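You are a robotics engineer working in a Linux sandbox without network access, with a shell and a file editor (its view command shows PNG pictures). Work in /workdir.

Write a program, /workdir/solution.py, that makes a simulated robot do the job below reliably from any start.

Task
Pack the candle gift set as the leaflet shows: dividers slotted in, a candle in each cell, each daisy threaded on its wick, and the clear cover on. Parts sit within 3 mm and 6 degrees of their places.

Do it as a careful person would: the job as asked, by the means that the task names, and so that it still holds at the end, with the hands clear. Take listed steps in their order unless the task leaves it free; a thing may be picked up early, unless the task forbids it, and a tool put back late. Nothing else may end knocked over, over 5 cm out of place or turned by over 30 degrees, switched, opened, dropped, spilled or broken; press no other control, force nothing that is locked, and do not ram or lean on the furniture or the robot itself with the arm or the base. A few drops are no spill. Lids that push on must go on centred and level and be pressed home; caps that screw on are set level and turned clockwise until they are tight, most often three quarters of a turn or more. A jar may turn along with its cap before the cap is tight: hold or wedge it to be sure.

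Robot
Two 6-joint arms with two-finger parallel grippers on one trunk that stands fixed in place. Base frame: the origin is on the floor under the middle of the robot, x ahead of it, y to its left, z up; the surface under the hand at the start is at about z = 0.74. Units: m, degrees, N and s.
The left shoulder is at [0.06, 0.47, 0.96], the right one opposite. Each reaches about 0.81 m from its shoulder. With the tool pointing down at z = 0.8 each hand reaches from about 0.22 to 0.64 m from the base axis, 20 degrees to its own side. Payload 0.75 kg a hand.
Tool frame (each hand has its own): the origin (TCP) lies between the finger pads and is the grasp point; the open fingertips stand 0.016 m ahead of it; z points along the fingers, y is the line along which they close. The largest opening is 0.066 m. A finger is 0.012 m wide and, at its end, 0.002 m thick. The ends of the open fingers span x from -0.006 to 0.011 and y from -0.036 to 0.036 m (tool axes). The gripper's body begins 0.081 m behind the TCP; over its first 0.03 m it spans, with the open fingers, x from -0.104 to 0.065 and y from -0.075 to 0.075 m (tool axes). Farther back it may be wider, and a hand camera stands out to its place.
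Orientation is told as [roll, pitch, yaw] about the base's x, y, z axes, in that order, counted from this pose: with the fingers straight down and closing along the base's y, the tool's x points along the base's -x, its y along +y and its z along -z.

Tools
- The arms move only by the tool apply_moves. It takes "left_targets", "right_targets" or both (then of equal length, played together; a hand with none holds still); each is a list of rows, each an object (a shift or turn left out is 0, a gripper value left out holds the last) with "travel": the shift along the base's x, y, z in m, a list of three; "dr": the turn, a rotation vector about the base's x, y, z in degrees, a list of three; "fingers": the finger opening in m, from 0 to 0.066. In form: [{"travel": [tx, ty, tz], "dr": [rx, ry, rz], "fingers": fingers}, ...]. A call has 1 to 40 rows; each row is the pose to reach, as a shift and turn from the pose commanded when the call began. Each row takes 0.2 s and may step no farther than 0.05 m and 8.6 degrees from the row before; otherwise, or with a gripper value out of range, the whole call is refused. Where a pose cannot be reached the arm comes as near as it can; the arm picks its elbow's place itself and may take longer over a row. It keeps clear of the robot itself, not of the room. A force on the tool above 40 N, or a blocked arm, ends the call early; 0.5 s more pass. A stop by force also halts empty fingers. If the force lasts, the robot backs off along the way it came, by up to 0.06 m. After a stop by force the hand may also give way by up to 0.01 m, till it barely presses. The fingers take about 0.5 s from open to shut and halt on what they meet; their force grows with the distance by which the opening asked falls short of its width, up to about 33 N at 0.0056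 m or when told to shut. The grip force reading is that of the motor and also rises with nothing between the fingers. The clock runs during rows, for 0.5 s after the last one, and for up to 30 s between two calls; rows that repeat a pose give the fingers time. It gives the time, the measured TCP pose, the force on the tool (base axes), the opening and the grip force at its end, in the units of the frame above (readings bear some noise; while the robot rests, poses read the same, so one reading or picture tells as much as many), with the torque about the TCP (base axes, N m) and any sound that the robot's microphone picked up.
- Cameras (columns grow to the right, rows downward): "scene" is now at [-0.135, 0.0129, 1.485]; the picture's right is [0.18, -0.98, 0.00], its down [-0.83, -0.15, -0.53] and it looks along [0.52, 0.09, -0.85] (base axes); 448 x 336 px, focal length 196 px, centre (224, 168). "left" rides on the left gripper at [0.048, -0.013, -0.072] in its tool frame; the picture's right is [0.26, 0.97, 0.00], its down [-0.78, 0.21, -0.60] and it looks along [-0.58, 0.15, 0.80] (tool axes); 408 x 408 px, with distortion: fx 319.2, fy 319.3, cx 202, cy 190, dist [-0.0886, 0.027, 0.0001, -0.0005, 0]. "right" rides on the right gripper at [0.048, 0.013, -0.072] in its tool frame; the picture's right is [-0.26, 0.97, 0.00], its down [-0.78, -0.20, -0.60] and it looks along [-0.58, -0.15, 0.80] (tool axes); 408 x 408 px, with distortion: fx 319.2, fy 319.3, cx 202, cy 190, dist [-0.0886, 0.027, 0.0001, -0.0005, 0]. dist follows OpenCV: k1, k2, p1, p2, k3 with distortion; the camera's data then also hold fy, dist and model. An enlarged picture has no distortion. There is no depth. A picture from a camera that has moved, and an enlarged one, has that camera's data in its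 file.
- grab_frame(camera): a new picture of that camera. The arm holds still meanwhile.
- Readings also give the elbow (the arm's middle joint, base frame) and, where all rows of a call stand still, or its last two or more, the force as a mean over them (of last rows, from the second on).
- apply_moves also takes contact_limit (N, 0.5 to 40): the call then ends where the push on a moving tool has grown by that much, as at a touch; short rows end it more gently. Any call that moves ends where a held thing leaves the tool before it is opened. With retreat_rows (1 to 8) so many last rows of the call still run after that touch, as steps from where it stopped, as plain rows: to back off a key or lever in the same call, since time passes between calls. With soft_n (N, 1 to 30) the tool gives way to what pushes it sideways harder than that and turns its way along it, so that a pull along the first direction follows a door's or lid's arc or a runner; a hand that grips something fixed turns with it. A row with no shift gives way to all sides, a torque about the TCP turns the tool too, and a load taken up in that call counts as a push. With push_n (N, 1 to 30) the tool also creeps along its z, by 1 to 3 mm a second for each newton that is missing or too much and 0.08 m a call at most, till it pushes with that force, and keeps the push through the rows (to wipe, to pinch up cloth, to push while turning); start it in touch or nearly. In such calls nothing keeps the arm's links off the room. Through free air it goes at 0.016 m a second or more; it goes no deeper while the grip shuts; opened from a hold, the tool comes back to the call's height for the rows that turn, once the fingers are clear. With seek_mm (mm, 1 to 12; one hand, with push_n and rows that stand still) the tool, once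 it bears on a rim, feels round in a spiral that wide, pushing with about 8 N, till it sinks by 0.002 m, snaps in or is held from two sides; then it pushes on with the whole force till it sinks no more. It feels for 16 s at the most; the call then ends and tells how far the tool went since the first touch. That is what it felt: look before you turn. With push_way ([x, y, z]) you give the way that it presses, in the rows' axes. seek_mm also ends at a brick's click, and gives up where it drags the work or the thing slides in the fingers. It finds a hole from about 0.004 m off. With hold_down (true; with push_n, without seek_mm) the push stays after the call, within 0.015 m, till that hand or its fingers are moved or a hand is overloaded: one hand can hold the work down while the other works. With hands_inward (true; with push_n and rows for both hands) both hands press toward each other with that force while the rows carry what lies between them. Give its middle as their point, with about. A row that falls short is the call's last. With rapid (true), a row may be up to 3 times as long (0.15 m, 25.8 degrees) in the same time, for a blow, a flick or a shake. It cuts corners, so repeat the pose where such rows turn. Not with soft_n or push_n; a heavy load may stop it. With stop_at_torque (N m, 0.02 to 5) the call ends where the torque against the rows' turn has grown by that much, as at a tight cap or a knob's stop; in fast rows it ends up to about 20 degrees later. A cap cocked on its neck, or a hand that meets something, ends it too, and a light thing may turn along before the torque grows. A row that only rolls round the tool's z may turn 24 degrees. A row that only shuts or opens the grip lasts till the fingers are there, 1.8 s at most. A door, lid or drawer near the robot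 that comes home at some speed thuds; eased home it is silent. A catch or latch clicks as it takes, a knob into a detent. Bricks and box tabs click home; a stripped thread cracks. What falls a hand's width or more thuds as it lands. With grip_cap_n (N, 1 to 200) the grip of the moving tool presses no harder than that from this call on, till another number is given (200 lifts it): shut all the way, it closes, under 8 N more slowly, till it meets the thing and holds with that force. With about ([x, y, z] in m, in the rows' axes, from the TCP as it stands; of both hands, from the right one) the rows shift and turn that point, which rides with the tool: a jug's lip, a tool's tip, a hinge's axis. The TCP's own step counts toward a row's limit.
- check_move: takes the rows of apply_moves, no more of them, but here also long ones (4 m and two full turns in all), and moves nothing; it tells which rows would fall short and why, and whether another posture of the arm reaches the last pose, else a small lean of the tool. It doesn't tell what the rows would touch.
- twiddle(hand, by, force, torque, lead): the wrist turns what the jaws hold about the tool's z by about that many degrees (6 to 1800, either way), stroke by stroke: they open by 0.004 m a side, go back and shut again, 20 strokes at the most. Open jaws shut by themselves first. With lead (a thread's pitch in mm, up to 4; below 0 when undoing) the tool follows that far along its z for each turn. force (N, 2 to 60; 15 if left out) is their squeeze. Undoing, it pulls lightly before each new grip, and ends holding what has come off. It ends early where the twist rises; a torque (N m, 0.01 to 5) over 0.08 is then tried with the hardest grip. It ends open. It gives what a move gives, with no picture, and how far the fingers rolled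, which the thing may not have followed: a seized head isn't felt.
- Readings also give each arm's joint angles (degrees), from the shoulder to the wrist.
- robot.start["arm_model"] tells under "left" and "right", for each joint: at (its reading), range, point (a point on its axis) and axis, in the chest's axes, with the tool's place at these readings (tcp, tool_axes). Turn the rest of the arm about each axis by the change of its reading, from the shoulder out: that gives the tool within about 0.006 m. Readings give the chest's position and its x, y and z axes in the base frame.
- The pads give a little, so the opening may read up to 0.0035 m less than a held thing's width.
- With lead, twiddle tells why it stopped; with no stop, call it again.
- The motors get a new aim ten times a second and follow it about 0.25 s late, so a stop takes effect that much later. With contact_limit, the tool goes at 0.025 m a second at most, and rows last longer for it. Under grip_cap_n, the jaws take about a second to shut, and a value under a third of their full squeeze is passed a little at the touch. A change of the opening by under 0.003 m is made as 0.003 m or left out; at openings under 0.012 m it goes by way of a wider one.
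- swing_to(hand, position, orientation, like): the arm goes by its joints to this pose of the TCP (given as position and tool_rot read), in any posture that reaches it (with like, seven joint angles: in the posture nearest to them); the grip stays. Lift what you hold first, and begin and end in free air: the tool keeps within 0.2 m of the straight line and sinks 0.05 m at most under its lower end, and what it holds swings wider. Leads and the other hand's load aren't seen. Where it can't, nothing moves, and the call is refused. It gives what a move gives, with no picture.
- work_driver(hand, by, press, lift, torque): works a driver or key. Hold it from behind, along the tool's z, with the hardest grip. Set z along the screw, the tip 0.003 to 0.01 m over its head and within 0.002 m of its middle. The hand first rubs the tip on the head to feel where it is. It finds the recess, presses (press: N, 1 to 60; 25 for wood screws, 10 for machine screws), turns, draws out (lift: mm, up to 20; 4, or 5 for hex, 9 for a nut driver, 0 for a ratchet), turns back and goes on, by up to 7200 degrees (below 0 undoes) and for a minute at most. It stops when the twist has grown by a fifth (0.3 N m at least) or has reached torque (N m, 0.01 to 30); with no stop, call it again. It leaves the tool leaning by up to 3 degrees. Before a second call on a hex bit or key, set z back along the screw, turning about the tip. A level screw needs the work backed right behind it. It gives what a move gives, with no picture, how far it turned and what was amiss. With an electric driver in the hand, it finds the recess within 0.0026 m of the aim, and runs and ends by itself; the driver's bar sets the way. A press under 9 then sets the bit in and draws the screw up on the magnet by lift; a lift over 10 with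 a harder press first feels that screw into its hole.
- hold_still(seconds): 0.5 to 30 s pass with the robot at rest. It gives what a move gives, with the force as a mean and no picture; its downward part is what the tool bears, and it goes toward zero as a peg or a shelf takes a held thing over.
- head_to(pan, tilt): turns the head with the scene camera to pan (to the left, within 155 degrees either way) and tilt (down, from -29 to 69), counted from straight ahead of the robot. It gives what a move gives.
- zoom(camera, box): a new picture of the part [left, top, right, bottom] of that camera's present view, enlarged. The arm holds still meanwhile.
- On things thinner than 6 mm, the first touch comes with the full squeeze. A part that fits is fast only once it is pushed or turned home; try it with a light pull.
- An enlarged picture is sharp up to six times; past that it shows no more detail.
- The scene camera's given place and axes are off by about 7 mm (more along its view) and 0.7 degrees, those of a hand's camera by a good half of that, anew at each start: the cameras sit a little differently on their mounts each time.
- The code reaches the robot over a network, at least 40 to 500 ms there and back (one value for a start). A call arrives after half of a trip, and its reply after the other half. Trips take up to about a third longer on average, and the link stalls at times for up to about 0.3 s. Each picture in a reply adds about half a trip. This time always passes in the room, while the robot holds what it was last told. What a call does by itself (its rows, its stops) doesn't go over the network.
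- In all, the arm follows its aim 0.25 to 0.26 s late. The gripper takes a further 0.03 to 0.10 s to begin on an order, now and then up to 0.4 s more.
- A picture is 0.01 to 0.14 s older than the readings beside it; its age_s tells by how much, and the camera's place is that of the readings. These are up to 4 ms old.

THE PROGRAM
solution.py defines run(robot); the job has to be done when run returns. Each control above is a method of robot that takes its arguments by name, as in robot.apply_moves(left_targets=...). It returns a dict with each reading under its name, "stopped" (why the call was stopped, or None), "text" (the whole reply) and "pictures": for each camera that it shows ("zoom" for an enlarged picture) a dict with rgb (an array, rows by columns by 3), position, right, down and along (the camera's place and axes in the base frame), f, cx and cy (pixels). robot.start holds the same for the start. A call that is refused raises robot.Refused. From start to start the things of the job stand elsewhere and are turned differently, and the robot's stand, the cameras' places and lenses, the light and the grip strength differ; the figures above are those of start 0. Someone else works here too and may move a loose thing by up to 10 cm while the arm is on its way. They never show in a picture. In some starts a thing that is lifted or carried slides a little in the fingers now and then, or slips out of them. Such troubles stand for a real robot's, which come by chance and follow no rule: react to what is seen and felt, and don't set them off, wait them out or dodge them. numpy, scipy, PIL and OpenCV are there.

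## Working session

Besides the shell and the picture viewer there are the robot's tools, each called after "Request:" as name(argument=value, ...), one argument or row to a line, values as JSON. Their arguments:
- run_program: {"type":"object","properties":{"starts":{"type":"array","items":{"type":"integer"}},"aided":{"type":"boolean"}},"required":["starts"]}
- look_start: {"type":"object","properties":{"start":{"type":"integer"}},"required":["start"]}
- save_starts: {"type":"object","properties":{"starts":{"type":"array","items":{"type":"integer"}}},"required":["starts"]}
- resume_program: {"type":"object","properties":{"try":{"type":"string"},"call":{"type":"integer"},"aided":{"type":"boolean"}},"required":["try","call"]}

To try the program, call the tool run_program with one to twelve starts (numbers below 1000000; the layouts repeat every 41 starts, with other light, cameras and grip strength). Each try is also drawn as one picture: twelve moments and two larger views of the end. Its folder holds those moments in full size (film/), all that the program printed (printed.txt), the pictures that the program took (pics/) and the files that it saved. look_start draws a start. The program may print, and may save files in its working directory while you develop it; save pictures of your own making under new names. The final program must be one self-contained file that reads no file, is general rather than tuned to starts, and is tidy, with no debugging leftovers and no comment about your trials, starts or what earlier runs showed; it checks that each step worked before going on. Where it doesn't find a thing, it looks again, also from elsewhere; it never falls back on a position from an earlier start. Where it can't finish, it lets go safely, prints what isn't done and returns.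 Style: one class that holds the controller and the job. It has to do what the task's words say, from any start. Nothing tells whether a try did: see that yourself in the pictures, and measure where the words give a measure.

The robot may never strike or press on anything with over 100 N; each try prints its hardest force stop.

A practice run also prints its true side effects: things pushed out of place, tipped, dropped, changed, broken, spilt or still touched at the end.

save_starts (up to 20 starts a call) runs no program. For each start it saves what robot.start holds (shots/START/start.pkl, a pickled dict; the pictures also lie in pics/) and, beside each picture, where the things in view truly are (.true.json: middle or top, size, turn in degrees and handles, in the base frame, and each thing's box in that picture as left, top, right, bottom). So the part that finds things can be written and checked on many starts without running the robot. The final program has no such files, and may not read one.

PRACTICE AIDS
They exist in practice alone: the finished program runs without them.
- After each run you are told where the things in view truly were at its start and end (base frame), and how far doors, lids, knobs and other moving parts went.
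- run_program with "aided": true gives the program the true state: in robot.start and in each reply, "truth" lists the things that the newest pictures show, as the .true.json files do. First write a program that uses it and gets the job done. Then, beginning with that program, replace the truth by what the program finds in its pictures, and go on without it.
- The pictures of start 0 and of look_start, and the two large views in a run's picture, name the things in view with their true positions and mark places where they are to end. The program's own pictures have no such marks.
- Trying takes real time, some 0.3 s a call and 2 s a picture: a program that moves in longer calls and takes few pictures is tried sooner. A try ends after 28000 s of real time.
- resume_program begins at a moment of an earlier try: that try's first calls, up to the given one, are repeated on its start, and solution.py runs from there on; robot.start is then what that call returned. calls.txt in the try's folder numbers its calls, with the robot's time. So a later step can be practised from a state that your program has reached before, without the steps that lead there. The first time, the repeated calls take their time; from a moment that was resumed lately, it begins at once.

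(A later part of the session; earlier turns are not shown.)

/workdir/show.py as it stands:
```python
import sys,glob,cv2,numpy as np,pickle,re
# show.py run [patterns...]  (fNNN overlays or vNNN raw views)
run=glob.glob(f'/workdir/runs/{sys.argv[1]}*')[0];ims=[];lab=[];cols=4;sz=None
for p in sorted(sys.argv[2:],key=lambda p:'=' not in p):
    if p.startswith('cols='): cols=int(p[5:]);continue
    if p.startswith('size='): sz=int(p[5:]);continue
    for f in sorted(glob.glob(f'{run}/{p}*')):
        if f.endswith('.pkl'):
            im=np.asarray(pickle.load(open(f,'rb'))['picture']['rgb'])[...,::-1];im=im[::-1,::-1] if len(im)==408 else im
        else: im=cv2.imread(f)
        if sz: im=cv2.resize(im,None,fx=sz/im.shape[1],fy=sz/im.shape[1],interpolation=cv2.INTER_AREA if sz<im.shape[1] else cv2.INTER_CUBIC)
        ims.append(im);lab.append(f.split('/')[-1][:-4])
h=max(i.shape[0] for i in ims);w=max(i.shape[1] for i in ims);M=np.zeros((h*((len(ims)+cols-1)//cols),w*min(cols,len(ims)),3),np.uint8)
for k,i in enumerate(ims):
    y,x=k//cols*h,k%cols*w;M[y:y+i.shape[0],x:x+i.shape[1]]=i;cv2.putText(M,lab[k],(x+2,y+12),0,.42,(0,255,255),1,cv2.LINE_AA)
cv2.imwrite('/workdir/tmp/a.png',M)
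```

Request:
run_program(
  starts=[0,6,13,19],
  aided=true,
)

```text
start 0: the program ran to its end; ended at 340 s after 166 calls; force stops 0; side effects: giftset long is still touched; picture: runs/030_start0/film.png
truly, at the start (base frame, m): long divider middle [0.406, 0.08, 0.766], turned -90.0 degrees; short divider middle [0.365, 0.235, 0.766], turned -90.0 degrees; short divider middle [0.365, 0.08, 0.766], turned -90.0 degrees; short divider middle [0.365, -0.075, 0.766], turned -90.0 degrees; ivory tulip candle middle [0.314, -0.01, 0.783], turned 86.0 degrees; ivory tulip candle middle [0.572, -0.118, 0.783], turned 153.0 degrees; teal wax daisy middle [0.329, 0.226, 0.753], turned -74.0 degrees; ivory tulip candle middle [0.577, -0.304, 0.783], turned -73.0 degrees; pink wax daisy middle [0.297, 0.124, 0.753], turned -70.0 degrees; lilac tulip candle middle [0.517, -0.196, 0.783], turned 176.0 degrees; lilac tulip candle middle [0.364, -0.242, 0.783], turned -2.0 degrees; ivory tulip candle middle [0.424, -0.302, 0.783], turned 12.0 degrees; ivory tulip candle middle [0.485, -0.099, 0.783], turned 77.0 degrees; teal wax daisy middle [0.398, 0.279, 0.753], turned 143.0 degrees; ivory tulip candle middle [0.605, -0.203, 0.783], turned -89.0 degrees; orange wax daisy middle [0.304, -0.179, 0.753], turned 47.0 degrees
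truly, at the end (base frame, m): long divider middle [0.301, 0.457, 1.091], turned 0.0 degrees; short divider middle [0.365, 0.235, 0.766], turned -90.0 degrees; short divider middle [0.365, 0.08, 0.766], turned -90.0 degrees; short divider middle [0.365, -0.075, 0.766], turned -90.0 degrees; ivory tulip candle middle [0.314, -0.01, 0.783], turned 86.0 degrees; orange wax daisy middle [0.474, 0.261, 0.753], turned -145.0 degrees; ivory tulip candle middle [0.572, -0.118, 0.783], turned 153.0 degrees; ivory tulip candle middle [0.577, -0.304, 0.783], turned -73.0 degrees; lilac tulip candle middle [0.517, -0.196, 0.783], turned 176.0 degrees; lilac tulip candle middle [0.364, -0.242, 0.783], turned -2.0 degrees; ivory tulip candle middle [0.424, -0.302, 0.783], turned 12.0 degrees; pink wax daisy middle [0.522, 0.311, 0.753], turned -98.0 degrees; ivory tulip candle middle [0.485, -0.099, 0.783], turned 77.0 degrees; teal wax daisy middle [0.398, 0.279, 0.753], turned 143.0 degrees; ivory tulip candle middle [0.605, -0.203, 0.783], turned -89.0 degrees; orange wax daisy middle [0.304, -0.179, 0.753], turned 47.0 degrees
Stopped: the long divider could not be put down
Not packed: card long divider, card short divider, card short divider, card short divider, lilac candle, ivory candle, ivory candle, ivory candle, ivory candle, ivory candle, ivory candle, lilac candle, orange daisy, pink daisy, teal daisy, teal daisy, pink daisy, orange daisy, ribbon cover
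t338 cpu 45 tries [1, 0, 0, 0, 0, 0, 0, 0, 0, 0, 0, 0, 0, 0, 0, 0, 0, 0, 0]

start 6: the program ran to its end; ended at 271 s after 161 calls; force stops 1, the hardest at 43 N; side effects: giftset short1 is still touched; picture: runs/030_start6/film.png
truly, at the start (base frame, m): long divider middle [0.406, 0.18, 0.766], turned -90.0 degrees; short divider middle [0.365, 0.335, 0.766], turned -90.0 degrees; short divider middle [0.365, 0.18, 0.766], turned -90.0 degrees; short divider middle [0.365, 0.025, 0.766], turned -90.0 degrees; ivory tulip candle middle [0.567, -0.036, 0.783], turned 87.0 degrees; orange wax daisy middle [0.288, 0.327, 0.751], turned 93.0 degrees; ivory tulip candle middle [0.503, -0.096, 0.783], turned -165.0 degrees; teal wax daisy middle [0.411, 0.389, 0.753], turned 176.0 degrees; ivory tulip candle middle [0.638, -0.249, 0.759], turned -148.0 degrees; pink wax daisy middle [0.331, -0.041, 0.753], turned -25.0 degrees; lilac tulip candle middle [0.404, -0.195, 0.783], turned -2.0 degrees; lilac tulip candle middle [0.406, -0.111, 0.783], turned -51.0 degrees; ivory tulip candle middle [0.605, -0.109, 0.783], turned 147.0 degrees; pink wax daisy middle [0.305, 0.192, 0.753], turned -54.0 degrees; ivory tulip candle middle [0.41, -0.033, 0.783], turned -68.0 degrees; teal wax daisy middle [0.337, -0.124, 0.753], turned 131.0 degrees
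truly, at the end (base frame, m): long divider middle [0.528, 0.177, 0.771], turned -91.0 degrees; short divider middle [0.534, 0.239, 0.788], turned 0.0 degrees; short divider middle [0.527, 0.115, 0.771], turned -1.0 degrees; short divider middle [0.528, 0.177, 0.771], turned -1.0 degrees; ivory tulip candle middle [0.567, -0.036, 0.783], turned 87.0 degrees; orange wax daisy middle [0.288, 0.327, 0.751], turned 93.0 degrees; ivory tulip candle middle [0.503, -0.096, 0.783], turned -165.0 degrees; teal wax daisy middle [0.411, 0.389, 0.753], turned 176.0 degrees; ivory tulip candle middle [0.638, -0.249, 0.759], turned -148.0 degrees; pink wax daisy middle [0.331, -0.041, 0.753], turned -25.0 degrees; lilac tulip candle middle [0.404, -0.195, 0.783], turned -2.0 degrees; lilac tulip candle middle [0.406, -0.111, 0.783], turned -51.0 degrees; ivory tulip candle middle [0.605, -0.109, 0.783], turned 147.0 degrees; pink wax daisy middle [0.305, 0.192, 0.753], turned -54.0 degrees; ivory tulip candle middle [0.41, -0.033, 0.783], turned -68.0 degrees; teal wax daisy middle [0.337, -0.124, 0.753], turned 131.0 degrees

           ~~~~~~~~~^^^^^^^^^^^^^^^^^^^^^^^^^^^^^^^^^^^^^^^^^^^^^^^^^^^^^^^^^^^^^^^^^^^^^^^^^^^^^^^^^^^^^^^^^^^^^^^^
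  File "solution.py", line 903, in send
    arm.command, arm.unsure = forward(arm, arm.joints + motor_lead(arm, arm.joints, 0))[0], True
                                                        ~~~~~~~~~~^^^^^^^^^^^^^^^^^^^^
  File "solution.py", line 701, in motor_lead
    return sag + ways * (0.13, 0.22 - 0.55 * sag[1], 0.38, 0, 0, 0)
           ~~~~^~~~~~~~~~~~~~~~~~~~~~~~~~~~~~~~~~~~~~~~~~~~~~~~~~~~
ValueError: operands could not be broadcast together with shapes (6,) (0,) 

t271 cpu 45 tries [0, 0, 0, 0, 0, 0, 0, 0, 0, 0, 0, 0, 0, 0, 0, 0, 0, 0, 0]

start 13: the program ran to its end; ended at 1295 s after 665 calls; force stops 0; side effects: none; picture: runs/030_start13/film.png
truly, at the start (base frame, m): long divider middle [0.406, 0.18, 0.766], turned -90.0 degrees; short divider middle [0.365, 0.335, 0.766], turned -90.0 degrees; short divider middle [0.365, 0.18, 0.766], turned -90.0 degrees; short divider middle [0.365, 0.025, 0.766], turned -90.0 degrees; ivory tulip candle middle [0.578, -0.02, 0.783], turned -90.0 degrees; orange wax daisy middle [0.322, 0.462, 0.753], turned 171.0 degrees; ivory tulip candle middle [0.414, -0.265, 0.758], turned -171.0 degrees; ivory tulip candle middle [0.548, -0.21, 0.783], turned 1.0 degrees; lilac tulip candle middle [0.46, 0.003, 0.783], turned -36.0 degrees; lilac tulip candle middle [0.543, -0.086, 0.783], turned 129.0 degrees; ivory tulip candle middle [0.461, -0.096, 0.783], turned 32.0 degrees; pink wax daisy middle [0.385, -0.069, 0.753], turned -11.0 degrees; ivory tulip candle middle [0.353, -0.15, 0.783], turned 10.0 degrees; teal wax daisy middle [0.318, 0.264, 0.753], turned -148.0 degrees; ivory tulip candle middle [0.31, -0.069, 0.783], turned 28.0 degrees; orange wax daisy middle [0.33,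 0.029, 0.753], turned 0.0 degrees
truly, at the end (base frame, m): long divider middle [0.523, 0.174, 0.771], turned -90.0 degrees; short divider middle [0.523, 0.236, 0.771], turned 0.0 degrees; short divider middle [0.523, 0.112, 0.771], turned 0.0 degrees; short divider middle [0.523, 0.174, 0.771], turned 0.0 degrees; ivory tulip candle middle [0.493, 0.081, 0.788], turned -91.0 degrees; orange wax daisy middle [0.555, 0.266, 0.807], turned -130.0 degrees; ivory tulip candle middle [0.555, 0.266, 0.788], turned -15.0 degrees; teal wax daisy middle [0.555, 0.204, 0.807], turned 47.0 degrees; ivory tulip candle middle [0.493, 0.204, 0.788], turned 44.0 degrees; pink wax daisy middle [0.555, 0.141, 0.807], turned 12.0 degrees; lilac tulip candle middle [0.555, 0.08, 0.788], turned -30.0 degrees; lilac tulip candle middle [0.492, 0.266, 0.788], turned 165.0 degrees; ivory tulip candle middle [0.555, 0.142, 0.788], turned 46.0 degrees; pink wax daisy middle [0.493, 0.204, 0.807], turned 20.0 degrees; ivory tulip candle middle [0.555, 0.204, 0.788], turned 30.0 degrees; teal wax daisy middle [0.492, 0.143, 0.807], turned -148.0 degrees
Stopped: a cover could not be brought to its place
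Not packed: ribbon cover
t1287 cpu 152 tries [1, 0, 0, 0, 0, 0, 0, 0, 0, 0, 0, 0, 0, 0, 0, 0, 0, 0, 5]

start 19: the program ran to its end; ended at 233 s after 132 calls; force stops 0; side effects: giftset candle5 is still touched; picture: runs/030_start19/film.png
truly, at the start (base frame, m): long divider middle [0.406, 0.08, 0.766], turned -90.0 degrees; short divider middle [0.365, 0.235, 0.766], turned -90.0 degrees; short divider middle [0.365, 0.08, 0.766], turned -90.0 degrees; short divider middle [0.365, -0.075, 0.766], turned -90.0 degrees; ivory tulip candle middle [0.611, -0.313, 0.783], turned -14.0 degrees; orange wax daisy middle [0.397, 0.295, 0.753], turned 64.0 degrees; ivory tulip candle middle [0.651, -0.205, 0.773], turned -97.0 degrees; ivory tulip candle middle [0.537, -0.285, 0.783], turned 133.0 degrees; pink wax daisy middle [0.333, -0.216, 0.753], turned 168.0 degrees; lilac tulip candle middle [0.306, -0.121, 0.783], turned 180.0 degrees; lilac tulip candle middle [0.538, -0.177, 0.783], turned 87.0 degrees; ivory tulip candle middle [0.406, -0.286, 0.783], turned 6.0 degrees; pink wax daisy middle [0.322, 0.254, 0.753], turned 142.0 degrees; ivory tulip candle middle [0.473, -0.107, 0.783], turned -136.0 degrees; teal wax daisy middle [0.301, 0.007, 0.753], turned -67.0 degrees; ivory tulip candle middle [0.434, -0.224, 0.783], turned -16.0 degrees
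truly, at the end (base frame, m): long divider middle [0.515, 0.077, 0.771], turned 90.0 degrees; short divider middle [0.515, 0.139, 0.771], turned 0.0 degrees; short divider middle [0.515, 0.015, 0.771], turned 0.0 degrees; short divider middle [0.515, 0.077, 0.771], turned 0.0 degrees; ivory tulip candle middle [0.611, -0.313, 0.783], turned -14.0 degrees; orange wax daisy middle [0.397, 0.295, 0.753], turned 64.0 degrees; ivory tulip candle middle [0.651, -0.205, 0.773], turned -97.0 degrees; teal wax daisy middle [0.523, 0.305, 0.753], turned -101.0 degrees; ivory tulip candle middle [0.537, -0.285, 0.783], turned 133.0 degrees; pink wax daisy middle [0.333, -0.216, 0.753], turned 168.0 degrees; lilac tulip candle middle [0.306, -0.121, 0.783], turned 180.0 degrees; lilac tulip candle middle [0.537, -0.178, 0.784], turned 97.0 degrees; ivory tulip candle middle [0.406, -0.286, 0.783], turned 6.0 degrees; ivory tulip candle middle [0.473, -0.107, 0.783], turned -136.0 degrees; teal wax daisy middle [0.301, 0.007, 0.753], turned -67.0 degrees; ivory tulip candle middle [0.434, -0.224, 0.783], turned -16.0 degrees
^^^^^^^^^^^^^^^^^^^^^^^^^^^
  File "solution.py", line 919, in follow
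    through = self.send(arm, commands, fingers)
  File "solution.py", line 903, in send
    arm.command, arm.unsure = forward(arm, arm.joints + motor_lead(arm, arm.joints, 0))[0], True
                                                        ~~~~~~~~~~^^^^^^^^^^^^^^^^^^^^
  File "solution.py", line 701, in motor_lead
    return sag + ways * (0.13, 0.22 - 0.55 * sag[1], 0.38, 0, 0, 0)
           ~~~~^~~~~~~~~~~~~~~~~~~~~~~~~~~~~~~~~~~~~~~~~~~~~~~~~~~~
ValueError: operands could not be broadcast together with shapes (6,) (0,) 

t233 cpu 43 tries [0, 0, 0, 0, 0, 0, 0, 0, 0, 0, 0, 0, 0, 0, 0, 0, 0, 0, 0]
```

```bash
cd /workdir; grep -v '  miss' runs/030_start0/log.txt | cut -c1-210 | head -90
```

```text
  v020 tray 0.86 803 [ 0.45  0.01 -0.6 ] [-0.04  0.08 -0.03]
  v022 locate 0.84 234 [ 0.13 -0.16  0.26] [-0.01 -0.01  0.02]
  v022 locate 0.82 165 [ 0.2  -0.29  0.11] [ 0.    0.01 -0.1 ]
  v022 locate 0.84 138 [ 0.09 -0.1   0.23] [ 0.04 -0.    0.1 ]
  v023 locate 0.88 149 [0.02 0.17 0.22] [0.05 0.   0.15]
  try cover 0.46 [-88. 396.   0.] 0.0
  v028 locate 0.86 196 [-2.98 -3.21 -0.94] [-4.47  0.1  -4.  ]
  try candle 0.55 [  93. -283.    0.] 0.0
  v026 locate 0.92 179 [-0.33 -0.63  0.05] [-0.02 -0.04  1.17]
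  try candle 0.46 [  60. -198.    0.] 0.0
  v026 locate 0.93 179 [-0.76 -0.58 -0.01] [-0.02 -0.04  2.6 ]
  try candle 0.43 [-150. -323.    0.] 0.0
  v021 locate 0.97 191 [ 1.03  0.19 -0.  ] [ 0.   -0.01 -2.13]
  try candle 0.4 [-200.  -90.    0.] 0.0
  v022 locate 0.85 140 [ 0.85 -0.13  0.04] [-0.01  0.01 -3.54]
  try candle 0.36 [ -90. -383.    0.] 0.0
  v021 locate 0.93 182 [1.1  0.17 0.07] [-0.02 -0.01 11.81]
  try candle 0.31 [ -27. -180.    0.] 0.0
  v026 locate 0.96 189 [-0.37  0.84 -0.1 ] [ -0.01   0.01 -12.64]
  try candle 0.3 [  65. -385.    0.] 0.0
  v025 locate 0.92 178 [-0.71  0.76 -0.04] [  0.    -0.04 -12.94]
  try candle 0.25 [   5. -275.    0.] 0.0
  v026 locate 0.94 178 [-1.04 -1.18 -0.02] [-0.    0.03 25.7 ]
  try daisy 0.95 [-216.   44.    0.] 0.0
  v023 locate 0.90 88 [-0.28  0.06 -0.26] [-0.16  2.41 -0.05]
  try daisy 0.93 [-184.  146.    0.] 0.0
  v023 locate 0.90 89 [ 0.01  0.2  -0.05] [-0.01  0.02  0.  ]
  try daisy 0.91 [ 10. 232.   0.] 0.0
  v027 locate 0.88 90 [-0.6  -0.49 -0.21] [-0.01  0.02  0.  ]
  try daisy 0.84 [-114.  200.    0.] 0.0
  v023 locate 1.00 100 [-0.71 -0.6  -0.25] [-0.01  0.03  0.  ]
  try daisy 0.72 [-208. -260.    0.] 0.0
  v022 locate 0.78 77 [-0.8   0.65 -0.22] [0.01 0.02 0.  ]
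  try daisy 0.68 [-38. 182.   0.] 0.0
  v027 locate 0.79 79 [-0.47 -0.63 -0.2 ] [-0.01  0.02  0.  ]
 surveyed t97 lo.ca(-107, 0) sh.ca(-148, -155) sh.ca(-148, 0) sh.ca(-148, 155) co.ri(-91, 393) ca.iv(92, -283) ca.iv(59, -198) ca.li(-149, -322) ca.iv(-199, -90) ca.iv(-89, -382) ca.iv(-28, -179) ca.iv(64, -384
--- c51 t97
  plan long divider card left direct [-107.   -0.    0.] 0
  v029 locate 0.84 129 [-0.12  0.02 -0.21] [ 0.06 -0.03  0.03]
  c54 t120 left at grasp [0.21 0.56 0.22] [0.3  0.17 0.12] lean 15 open 19.7 0.0 [-4.5, 3.7, 1.2]
  c55 t121 left gripped [ 0.52 -0.02  0.23] [ 0.2  -0.03  0.07] lean 15 open 1.2 33.1 [-4.1, 4.8, 2.0]
  c56 t123 left lifted [ 1.79 -1.89  1.56] [-0.06 -0.37 -0.24] lean 15 open 1.2 32.9 [3.2, -3.9, -3.6]
  c57 t126 left hover [-2.74  1.78 -4.77] [ 0.36  0.6  -0.05] lean 15 open 1.2 32.6 [-8.1, 6.8, 0.1]
  v030 held 0.67 31 [ 0.07  2.21 -0.9 ] [-0.43  0.07 -0.04]
  v030 tray 0.83 177 [-0.22 -0.15 -0.49] [-0.05 -0.09 -0.  ]
  c61 t135 left gate [ 0.2   0.5  -0.41] [0.24 0.17 0.07] lean 14 open 1.2 33.1 [-0.4, 0.6, 1.1]
  v031 held 0.70 32 [ 0.09  0.08 -0.53] [1.14 0.04 0.17]
  slid [ 0.1  0.1 -0.5  1.1  0.   0.2]
  v032 heldw 0.72 33 [-0.66  3.41 -0.68] [8.17 0.77 1.39]
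  slid [-0.7  3.4 -0.6  8.2  0.8  1.3]
  c64 t138 left sunk [ 4.07  3.01 11.7 ] [ 0.  0. -0.] lean 15 open 1.4 None None
  c66 t144 left hover [-1.52  0.6  -1.43] [0.26 0.14 0.04] lean 23 open 1.2 33.0 [2.0, -0.1, 2.0]
  v033 held 0.48 23 [ 0.96  1.84 -4.3 ] [-2.7  -0.61  0.18]
  v033 tray 0.84 190 [-0.28 -0.47 -0.2 ] [ 0.02 -0.09  0.09]
  c70 t152 left gate [0.28 0.09 0.04] [0.24 0.21 0.37] lean 20 open 1.2 33.0 [-0.1, 0.4, 1.7]
  v034 held 0.53 26 [ 0.04 -0.2   0.24] [-0.74  0.05  0.03]
  slid [ 0.  -0.2  0.2 -0.7  0.1  0. ]
  v035 held 0.54 26 [-0.28  1.07  3.83] [ 0.69  0.48 -0.24]
  slid [-0.3  1.1  3.8  0.7  0.5 -0.2]
  c73 t155 left sunk [-0.95 -2.96  9.1 ] [-0.  0.  0.] lean 20 open 1.2 None None
  v036 tray 0.88 735 [ 0.75  0.28 -0.55] [-0.01  0.07 -0.01]
  c77 t167 left hover [-0.71 -0.41 -2.22] [0.25 0.06 0.11] lean 21 open 1.2 33.0 [-7.5, 5.0, 0.4]
  v037 held 0.57 27 [ 0.11 -0.9   0.02] [-1.92 -0.14 -0.1 ]
  v037 tray 0.85 188 [-0.59 -0.27 -0.32] [ 0.04 -0.09  0.04]
  c84 t183 left gate [ 0.41 -0.33 -0.92] [0.17 0.17 0.02] lean 19 open 1.2 33.3 [0.6, 0.5, 1.5]
  v038 held 0.60 28 [-0.01 -0.26  0.13] [-0.59 -0.04 -0.18]
  slid [-0.  -0.3  0.1 -0.6 -0.  -0.2]
  v039 heldw 0.73 35 [-0.5   0.75  0.15] [6.78 0.6  0.53]
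  slid [-0.5  0.7  0.2  6.8  0.6  0.5]
  c87 t186 left sunk [1.89 0.05 9.61] [0. 0. 0.] lean 19 open 1.4 None None
  c89 t192 left hover [-0.71  1.13 -1.5 ] [0.26 0.22 0.25] lean 25 open 1.2 33.0 [0.5, 0.0, 2.5]
  v040 held 0.38 18 [ 0.73  2.01 -1.4 ] [-0.44 -0.31  0.09]
  c91 t196 left hover [ 0.85  1.47 -0.56] [0.28 0.14 0.15] lean 25 open 1.2 32.6 [0.2, -0.6, 2.1]
  v041 held 0.50 24 [ 0.83 -0.59 -2.65] [-2.9  -0.59  0.05]
  c94 t202 left gate [ 0.66 -0.03  0.89] [0.03 0.28 0.23] lean 22 open 1.2 33.0 [0.5, -1.4, 2.1]
  v042 held 0.58 28 [-0.01 -0.48  0.3 ] [-1.38  0.04 -0.16]
  slid [-0.  -0.5  0.3 -1.4  0.  -0.2]
  v043 held 0.72 34 [-0.38  2.31  6.25] [ 2.85  0.51 -0.73]
  slid [-0.4  2.3  6.3  2.8  0.5 -0.7]
  c97 t205 left sunk [ 0.16 -0.94  9.37] [ 0. -0. -0.] lean 23 open 1.2 None None
  c99 t209 left hover [-0.79  0.48 -1.36] [0.33 0.26 0.09] lean 25 open 1.2 32.7 [5.4, -6.7, -2.7]
  v044 held 0.57 27 [ 0.41 -1.28 -1.22] [ 0.16 -0.4  -0.08]
  c106 t225 left gate [0.17 0.79 0.08] [0.05 0.29 0.06] lean 25 open 1.2 33.1 [0.5, -0.2, 2.7]
  v045 held 0.49 23 [ 0.08 -0.27 -0.26] [ 0.08 -0.08  0.01]
  slid [ 0.1 -0.3 -0.3  0.1 -0.1  0. ]
  v046 heldw 0.76 37 [0.02 2.43 3.15] [ 6.95 -0.09  0.38]
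  slid [ 0.   2.4  3.2  7.  -0.1  0.4]
  c109 t228 left sunk [0.99 0.61 3.43] [-0. -0. -0.] lean 26 open 1.4 None None
  FAILED long divider card 0
  v047 tray 0.85 765 [ 0.96 -0.03 -0.6 ] [-0.05  0.07 -0.03]
```

```bash
cd /workdir; python3 show.py 030_start0 'f*_v029_*' 'f*_v030_*' 'f*_v031_*' 'f*_v032_*' 'f*_v033_held' cols=3 size=480
```

```text
(no output)
```

View /workdir/tmp/a.png

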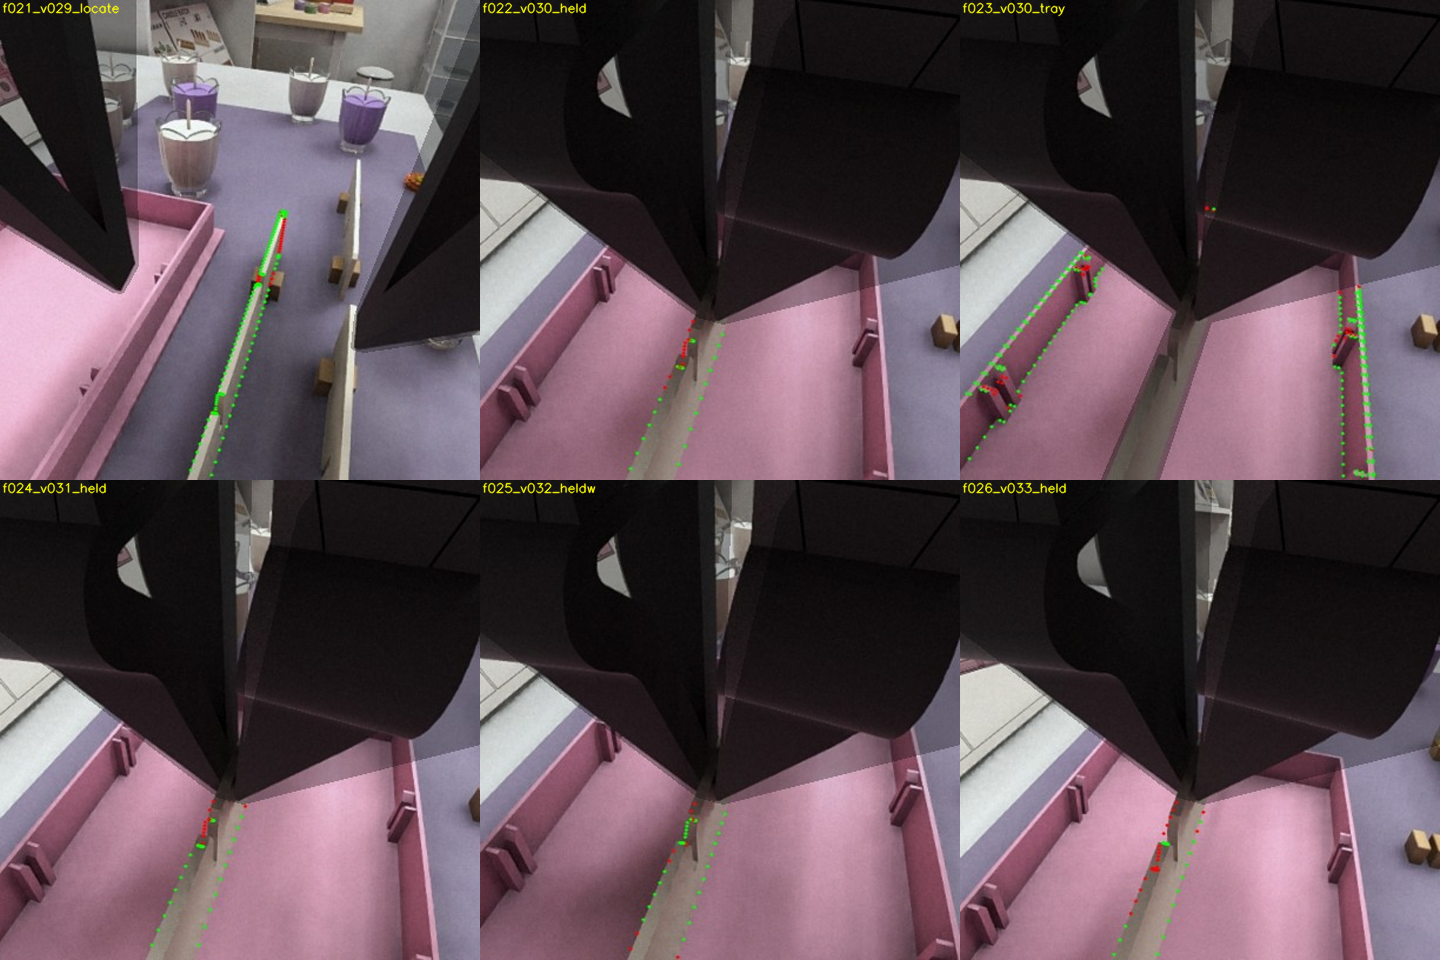

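```bash
cd /workdir; for s in 6 19; do echo == $s; sed -n '/surveyed/,$p' runs/030_start$s/log.txt | grep -v '  miss\|slid\|^ *File\|^    [a-z~^]\|^     *[~^]' | cut -c1-330 | cut -c1-420| awk '{print substr($0,1,($1=="STOP")?420:150)}' | head -75; done
```

```text
== 6
 surveyed t79 lo.ca(-107, 0) sh.ca(-148, -155) sh.ca(-148, 0) sh.ca(-148, 155) co.ri(-78, 391) ca.li(-109, -375) ca.iv(-20, -178) ca.iv(-103, -213) ca
--- c51 t79
  plan long divider card left direct [-107.   -0.    0.] 0
  v029 locate 0.91 145 [-0.87 -0.04 -0.28] [0.01 0.07 0.  ]
  c54 t102 left at grasp [0.08 0.85 0.3 ] [0.11 0.12 0.04] lean 0 open 19.8 0.1 [0.5, -0.3, 2.9]
  c55 t103 left gripped [-0.19  1.06 -0.63] [0.03 0.01 0.05] lean 0 open 1.2 33.0 [1.1, -1.4, 7.9]
  c56 t104 left lifted [ 0.44  0.48 -2.77] [-0.03 -0.14 -0.16] lean 0 open 1.2 33.3 [0.3, -0.8, -5.2]
  c57 t107 left hover [0.37 0.37 2.08] [-0.07 -0.28  0.05] lean 0 open 1.2 32.5 [-7.6, 5.0, 0.3]
  v030 held 0.41 29 [-0.09  0.73  0.17] [0.14 0.15 0.26]
  v030 tray 0.71 122 [-1.02 -0.81 -0.58] [-0.01 -0.01  0.08]
  c62 t116 left gate [ 0.05 -0.51  0.7 ] [ 0.08  0.15 -0.01] lean 0 open 1.2 32.6 [0.2, 0.8, 1.8]
  v031 held 0.54 37 [ 0.08  0.23 -0.47] [ 0.56 -0.04  0.1 ]
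  v032 held 0.62 58 [0.52 0.87 1.41] [ 0.94  0.14 -0.02]
  c65 t118 left sunk [ 5.16 -1.67 19.83] [-0. -0. -0.] lean 1 open 2.1 None None
  c67 t121 left hover [-1.43 -0.88 -0.78] [0.08 0.16 0.04] lean 0 open 1.2 33.1 [1.3, -1.0, 1.5]
  v033 held 0.43 37 [-0.04 -2.69 -0.56] [-0.7  -0.07  0.6 ]
  v033 tray 0.68 115 [ 3.87 -1.51 -0.35] [-0.01 -0.08 -0.44]
  c72 t130 left gate [-0.21 -0.59 -1.22] [0.23 0.2  0.19] lean 1 open 1.2 32.7 [0.9, -1.2, 2.2]
  v034 held 0.63 53 [ 0.05  1.36 -0.1 ] [-2.13 -0.   -0.34]
  v035 held 0.77 63 [0.06 2.12 0.3 ] [-0.35  0.04 -0.22]
  c75 t132 left sunk [ 0.27 -0.43  0.28] [-0. -0.  0.] lean 1 open 1.2 None None
  v036 tray 0.79 203 [0.26 0.03 0.66] [-0.   -0.09 -0.1 ]
  v036 locate 0.96 157 [ 0.2  -0.18  1.14] [-0.08  0.05 -0.16]
  confirm True [ 0.2 -0.6  0.1 -0.2  0.2 -0. ]
--- c79 t137
  plan short divider card left direct [-148.   -0.    0.] 0
  v037 locate 0.89 116 [-0.77  0.57 -0.07] [0.02 0.04 0.01]
  c82 t141 left at grasp [-0.94  1.19  0.05] [ 0.5   0.4  -0.19] lean 0 open 19.5 0.0 [0.4, -0.9, 1.0]
  c83 t142 left gripped [-0.22  0.84 -0.01] [0.34 0.09 0.02] lean 0 open 1.2 33.1 [2.8, -2.2, 7.9]
  c84 t144 left lifted [0.11 0.14 0.1 ] [ 0.14  0.06 -0.21] lean 0 open 1.2 33.5 [-0.4, -0.3, -3.9]
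  c85 t149 left hover [-1.27  1.05 -0.34] [-0.05  0.   -0.03] lean 0 open 1.2 33.4 [2.2, -1.7, 1.9]
  v038 held 0.88 43 [-0.22  0.02  0.63] [-0.12 -0.07  0.18]
  v038 tray 0.71 191 [0.08 0.87 0.61] [0.09 0.04 0.01]
  c89 t156 left gate [-0.2  -0.21 -0.08] [ 0.29  0.34 -0.23] lean 0 open 1.2 33.0 [-0.4, 0.5, 2.5]
  v039 held 0.90 44 [-0.11  0.04  0.34] [-0.01  0.09  0.11]
  v040 heldw 0.65 32 [2.47 1.35 3.15] [ 2.92 -4.49 -0.41]
  c92 t158 left sunk [ 3.29 -0.05  3.46] [ 0.  0. -0.] lean 1 open 1.2 None None
  v041 tray 0.65 212 [ 0.33 -0.38  0.52] [0.08 0.17 0.09]
  v041 locate 0.41 65 [ 0.08  1.83 -0.25] [ 0.29 -0.06  0.79]
  confirm True [ 2.2 -2.9 -0.2 -4.5 -3.4  0.3]
--- c96 t162
  plan short divider card left direct [-148. -155.    0.] 0
  v042 locate 0.89 113 [-1.19 -0.4  -0.53] [ 0.05  0.11 -0.02]
  c99 t169 left at grasp [-0.1   1.43  0.07] [0.16 0.02 0.1 ] lean 0 open 19.5 0.0 [1.3, -1.3, 2.5]
  c100 t170 left gripped [-0.4   1.51 -0.51] [0.15 0.12 0.  ] lean 0 open 1.2 33.4 [-0.6, 1.8, 3.4]
  c101 t171 left lifted [-0.72  1.74 -1.19] [ 0.03 -0.03 -0.1 ] lean 0 open 1.2 33.3 [-0.5, -0.2, -3.8]
  c102 t176 left hover [-0.66 -0.17 -0.06] [0.22 0.08 0.14] lean 0 open 1.2 33.2 [1.1, -0.7, 1.7]
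  v043 held 0.88 43 [-1.46 -0.08  0.46] [-0.17  0.01  0.1 ]
  v043 tray 0.76 219 [ 0.28 -0.64  0.62] [-0.04  0.07 -0.04]
  c104 t179 left gate [ 0.44 -0.08  0.15] [ 0.23  0.37 -0.18] lean 0 open 1.2 33.1 [1.1, -0.3, 2.4]
  v044 held 0.86 43 [0.   0.08 0.36] [ 0.   -0.07  0.11]
  v045 held 0.73 38 [ 2.74 -0.21  2.67] [-0.05 -4.54 -0.45]
  c107 t181 left sunk [ 3.08 -0.2   2.61] [-0.  0.  0.] lean 0 open 1.5 None None
  v046 tray 0.69 233 [0.13 0.17 0.57] [0.05 0.23 0.07]
  v046 locate 0.55 84 [-0.38  0.48 -0.03] [-0.15  0.02  0.24]
  confirm True [ 0.1 -2.6  0.  -4.5  0.1 -0.2]
--- c111 t186
  plan short divider card left direct [-148.  155.    0.] 0
  v047 locate 0.84 76 [-0.25 -0.08 -0.05] [ 0.    0.05 -0.17]
  c114 t192 left at grasp [-0.14 -0.12  1.09] [0.27 0.09 0.28] lean 0 open 20.4 0.0 [1.7, 0.6, 2.7]
  c115 t193 left gripped [-0.11  0.2   0.36] [ 0.16 -0.02 -0.12] lean 0 open 1.2 33.0 [2.6, -1.1, 7.9]
  c116 t194 left lifted [ 0.72 -0.87  0.56] [-0.15 -0.36 -0.34] lean 0 open 1.2 33.1 [0.1, 0.1, -4.5]
  c117 t200 left hover [-0.54  0.54 -0.17] [0.04 0.03 0.03] lean 0 open 1.2 33.2 [0.4, -0.3, 2.5]
  v048 held 0.65 32 [-1.11 -0.08  0.78] [-0.03  1.54  0.17]
  v048 tray 0.71 172 [ 0.31 -0.31 -0.19] [ 0.11  0.15 -0.04]
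  c121 t207 left gate [ 0.59 -0.08 -0.84] [ 0.28  0.34 -0.12] lean 1 open 1.2 32.9 [-3.5, 1.2, -0.2]
  v049 heldw 0.86 42 [-1.18 -0.67  6.56] [ 0.62 -1.39  0.15]
  c123 t209 left gate [0.26 0.38 0.26] [ 0.06  0.2  -0.04] lean 0 open 1.2 33.0 [-0.4, 0.0, 1.7]
  v050 held 0.80 36 [-0.1   0.03 -0.01] [ 0.1   0.75 -0.1 ]
  v051 heldw 0.63 26 [-5.1   0.08  2.6 ] [0.88 6.29 0.65]
  c126 t211 left sunk [-4.19 -0.68  9.81] [-0.  0.  0.] lean 1 open 1.2 None None
  c128 t216 left hover [-0.43  0.21  0.59] [0.02 0.08 0.01] lean 6 open 1.2 33.4 [2.4, -1.5, 2.1]
  v052 heldw 0.79 38 [ 3.72 -0.59  4.71] [-0.06 -8.91 -0.71]
  v052 tray 0.67 153 [ 1.88 -0.33  0.04] [ 0.02 -0.1  -0.31]
  c135 t230 left gate [-0.35 -0.41 -2.09] [ 0.08 -0.01  0.15] lean 3 open 1.2 32.9 [1.3, 0.0, 1.1]
== 19
 surveyed t79 lo.ca(-107, 0) sh.ca(-148, -155) sh.ca(-148, 0) sh.ca(-148, 155) co.ri(-76, 349) ca.iv(-107, -366) ca.iv(-40, -187) ca.iv(24, -365) ca.l
--- c51 t79
  plan long divider card left direct [-107.    0.   -0.] 0
  v029 locate 0.96 156 [-0.19 -0.34  0.49] [-0.07 -0.04 -0.01]
  c54 t102 left at grasp [-0.7   1.58 -1.75] [0.16 0.04 0.05] lean 0 open 19.9 0.1 [0.6, -0.9, 1.1]
  c55 t103 left gripped [-0.79  1.69 -1.84] [0.26 0.04 0.05] lean 0 open 1.4 32.8 [0.4, -0.6, 4.1]
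  c56 t105 left lifted [ 0.22  0.86 -2.96] [0.08 0.01 0.01] lean 0 open 1.4 33.0 [1.1, -2.1, -2.4]
  c57 t112 left hover [-0.94  0.69 -0.22] [ 0.   -0.15  0.15] lean 0 open 1.4 33.0 [1.5, -1.2, 2.1]
  v030 held 0.67 39 [ 0.8   1.78 -2.9 ] [ 4.07 -0.42  0.36]
  v030 tray 0.85 170 [-0.33  0.29 -0.5 ] [ 0.01 -0.06 -0.01]
  c63 t123 left gate [ 0.69 -0.1   0.06] [0.22 0.09 0.05] lean 4 open 1.4 32.8 [1.0, -0.1, 1.4]
  v031 held 0.86 49 [-0.34  0.53 -2.77] [ 1.55  0.53 -0.09]
  c69 t135 left gate [-0.46  0.25  0.46] [ 0.08  0.05 -0.24] lean 6 open 1.4 33.3 [-1.8, 0.9, 2.3]
  v032 held 0.88 50 [-0.18  0.4  -0.53] [ 0.49  0.14 -0.18]
  v033 held 0.74 42 [-0.39  0.66 -0.94] [ 0.7   0.42 -0.04]
  c72 t136 left sunk [ 1.37 -2.85  3.15] [0. 0. 0.] lean 6 open 1.4 None None
  v034 tray 0.84 255 [ 0.1  -1.23 -0.33] [ 0.   -0.03 -0.01]
  v034 locate 0.87 141 [-0.79  0.77  1.33] [0.14 0.28 0.1 ]
  confirm True [   0.5   -0.8    1.2    0.2   -0.6 -179.9]
--- c76 t141
  plan short divider card left direct [-148.   -0.    0.] 0
  v035 locate 0.81 110 [0.04 0.15 0.25] [-0.03 -0.    0.08]
  c79 t149 left at grasp [ 0.33  0.56 -0.62] [0.21 0.38 0.05] lean 15 open 20.4 0.1 [-3.4, 3.1, 2.8]
  c80 t150 left gripped [-0.06 -0.84 -0.64] [ 0.13  0.08 -0.07] lean 15 open 1.4 32.7 [-2.9, 3.0, 2.3]
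  c81 t152 left lifted [ 0.66 -1.77 -2.9 ] [ 0.2   0.12 -0.03] lean 15 open 1.4 33.2 [-0.3, -0.5, -3.3]
  c82 t157 left hover [-0.83  1.22 -2.85] [0.24 0.06 0.14] lean 15 open 1.4 32.7 [0.6, -2.0, 1.4]
  v036 held 1.00 44 [ 1.75 -0.14  0.79] [-0.04 -0.36 -0.04]
  v036 tray 0.75 222 [ 0.28 -0.37  0.65] [-0.05  0.06  0.1 ]
  c86 t164 left gate [ 0.03 -0.25 -0.05] [0.21 0.11 0.  ] lean 14 open 1.4 32.8 [0.8, -1.2, 2.5]
  v037 held 1.00 44 [-0.02 -0.01  0.12] [ 0.01 -0.02 -0.  ]
  v038 held 0.52 23 [0.2  0.1  0.22] [ 0.04 -0.35  0.13]
  c89 t167 left sunk [-0.77 -0.65  0.51] [-0.  0. -0.] lean 15 open 1.4 None None
  v039 tray 0.77 268 [0.01 0.14 0.69] [0.07 0.12 0.06]
  v039 locate 0.62 78 [ 0.72  0.48 -0.05] [ 0.   -0.    0.21]
  confirm True [-0.3  0.1  0.  -0.1  0.1  0.2]
--- c93 t170
  plan short divider card left direct [-148. -155.    0.] 0
  v040 locate 0.78 107 [-0.01  0.15  0.48] [-0.03  0.02  0.04]
  c96 t177 left at grasp [-0.64 -1.61 -0.68] [-0.26  0.08  0.13] lean 8 open 19.7 0.0 [2.1, -3.6, 2.5]
  c97 t178 left gripped [-0.74 -1.61 -0.88] [-0.25 -0.01 -0.05] lean 8 open 1.4 33.1 [0.4, -0.8, 3.0]
  c98 t179 left lifted [-0.7  -1.77 -1.81] [-0.53 -0.14 -0.08] lean 8 open 1.4 32.9 [0.8, -3.5, -4.1]
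  c99 t185 left hover [-1.52  1.54 -1.82] [0.27 0.35 0.03] lean 8 open 1.4 32.9 [-2.5, 1.8, 2.8]
  v041 held 0.98 44 [ 0.86 -0.04  0.59] [-0.04 -0.2  -0.01]
  v041 tray 0.85 261 [-0.32 -0.32  0.34] [-0.02  0.15 -0.17]
  c101 t188 left gate [0.3  0.21 0.26] [-0.07 -0.01  0.2 ] lean 8 open 1.4 33.0 [0.7, 0.0, 2.3]
  v042 held 0.98 44 [ 0.   -0.01  0.06] [ 0.02 -0.04 -0.01]
  v043 held 0.64 28 [ 1.22 -0.03  1.39] [-0.05 -2.2  -0.1 ]
  c104 t190 left sunk [ 0.21 -0.47  0.3 ] [-0.  0.  0.] lean 8 open 1.4 None None
  v044 tray 0.78 265 [-0.06 -0.12  0.54] [0.05 0.2  0.1 ]
  v044 locate 0.63 84 [ 0.04  0.22 -0.22] [0.1  0.05 0.21]
  confirm True [-0.1 -0.3 -0.4 -0.1  0.2  0.1]
--- c108 t194
  plan short divider card left direct [-148.  155.    0.] 0
  v045 locate 0.90 81 [-0.12 -0.3   0.  ] [ 0.01 -0.03 -0.04]
  c111 t200 left at grasp [-0.1  -0.71  0.6 ] [ 0.05  0.27 -0.24] lean 0 open 20.1 0.1 [0.7, -0.6, 2.6]
  c112 t202 left gripped [-0.2  -0.51 -0.51] [ 0.06  0.17 -0.24] lean 0 open 1.4 32.9 [1.7, -1.6, 9.0]
  c113 t203 left lifted [ 0.98 -1.25 -1.13] [-0.08 -0.08 -0.18] lean 0 open 1.4 33.2 [0.3, -0.2, -4.3]
  c114 t208 left hover [-0.79  0.46 -0.92] [-0.01  0.08 -0.08] lean 0 open 1.4 33.0 [0.2, -0.4, 2.1]
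  v046 held 0.87 39 [ 0.34 -0.14  0.55] [-0.17  0.48 -0.05]
  v046 tray 0.86 238 [ 0.32 -0.18 -0.13] [ 0.17  0.15 -0.09]
  c117 t213 left gate [-0.18 -0.14 -1.84] [ 0.21  0.34 -0.07] lean 0 open 1.4 33.3 [2.0, -2.0, 2.0]
  v047 held 0.91 42 [ 0.04 -0.   -0.04] [-0.03 -0.2   0.02]
  v048 held 0.52 23 [ 0.81  0.14 -0.45] [ 0.21 -0.72  0.14]
  c120 t216 left sunk [ 1.27 -1.21  2.81] [-0. -0.  0.] lean 0 open 1.4 None None
  v049 tray 0.88 234 [ 1.4  -1.32  0.04] [0.08 0.25 0.22]
  v049 locate 0.73 64 [ 0.04  0.53 -0.62] [0.23 0.01 0.49]
  confirm True [ 0.6 -0.1 -0.7 -0.1 -0.3  0.2]
--- c124 t220
  plan candle lilac right direct [  25. -257.    0.] 0
  v050 locate 0.78 153 [-0.72 -0.35  0.02] [ 0.05 -0.04  0.45]
  c128 t229 right at grasp [ 0.42  0.33 -0.21] [-0.01  0.13 -0.09] lean 28 open 60.0 0.0 [-5.9, -3.9, 2.0]
  c129 t231 right gripped [ 0.81  0.42 -0.13] [-0.02  0.14  0.11] lean 28 open 41.5 32.7 [-4.1, -3.2, 2.1]
   STOP call 130 stopped in row 4 (right hand): the held thing left the tool; the commanded pose is now the measured one | time_s: 232.7 ; left_position: [0.3373, 0.4745, 1.1013] ; left_tool_rot: [-1.4, -1.4, 3.7] ; left_wrist_force: [1.5, -0.2, 3.0] ; left_moment: [0.03, 0.11, 0.02] ; left_opening: 0.066 ; left_grip_force: 0.1 
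Traceback (most recent call last):
ValueError: operands could not be broadcast together with shapes (6,) (0,) 
```

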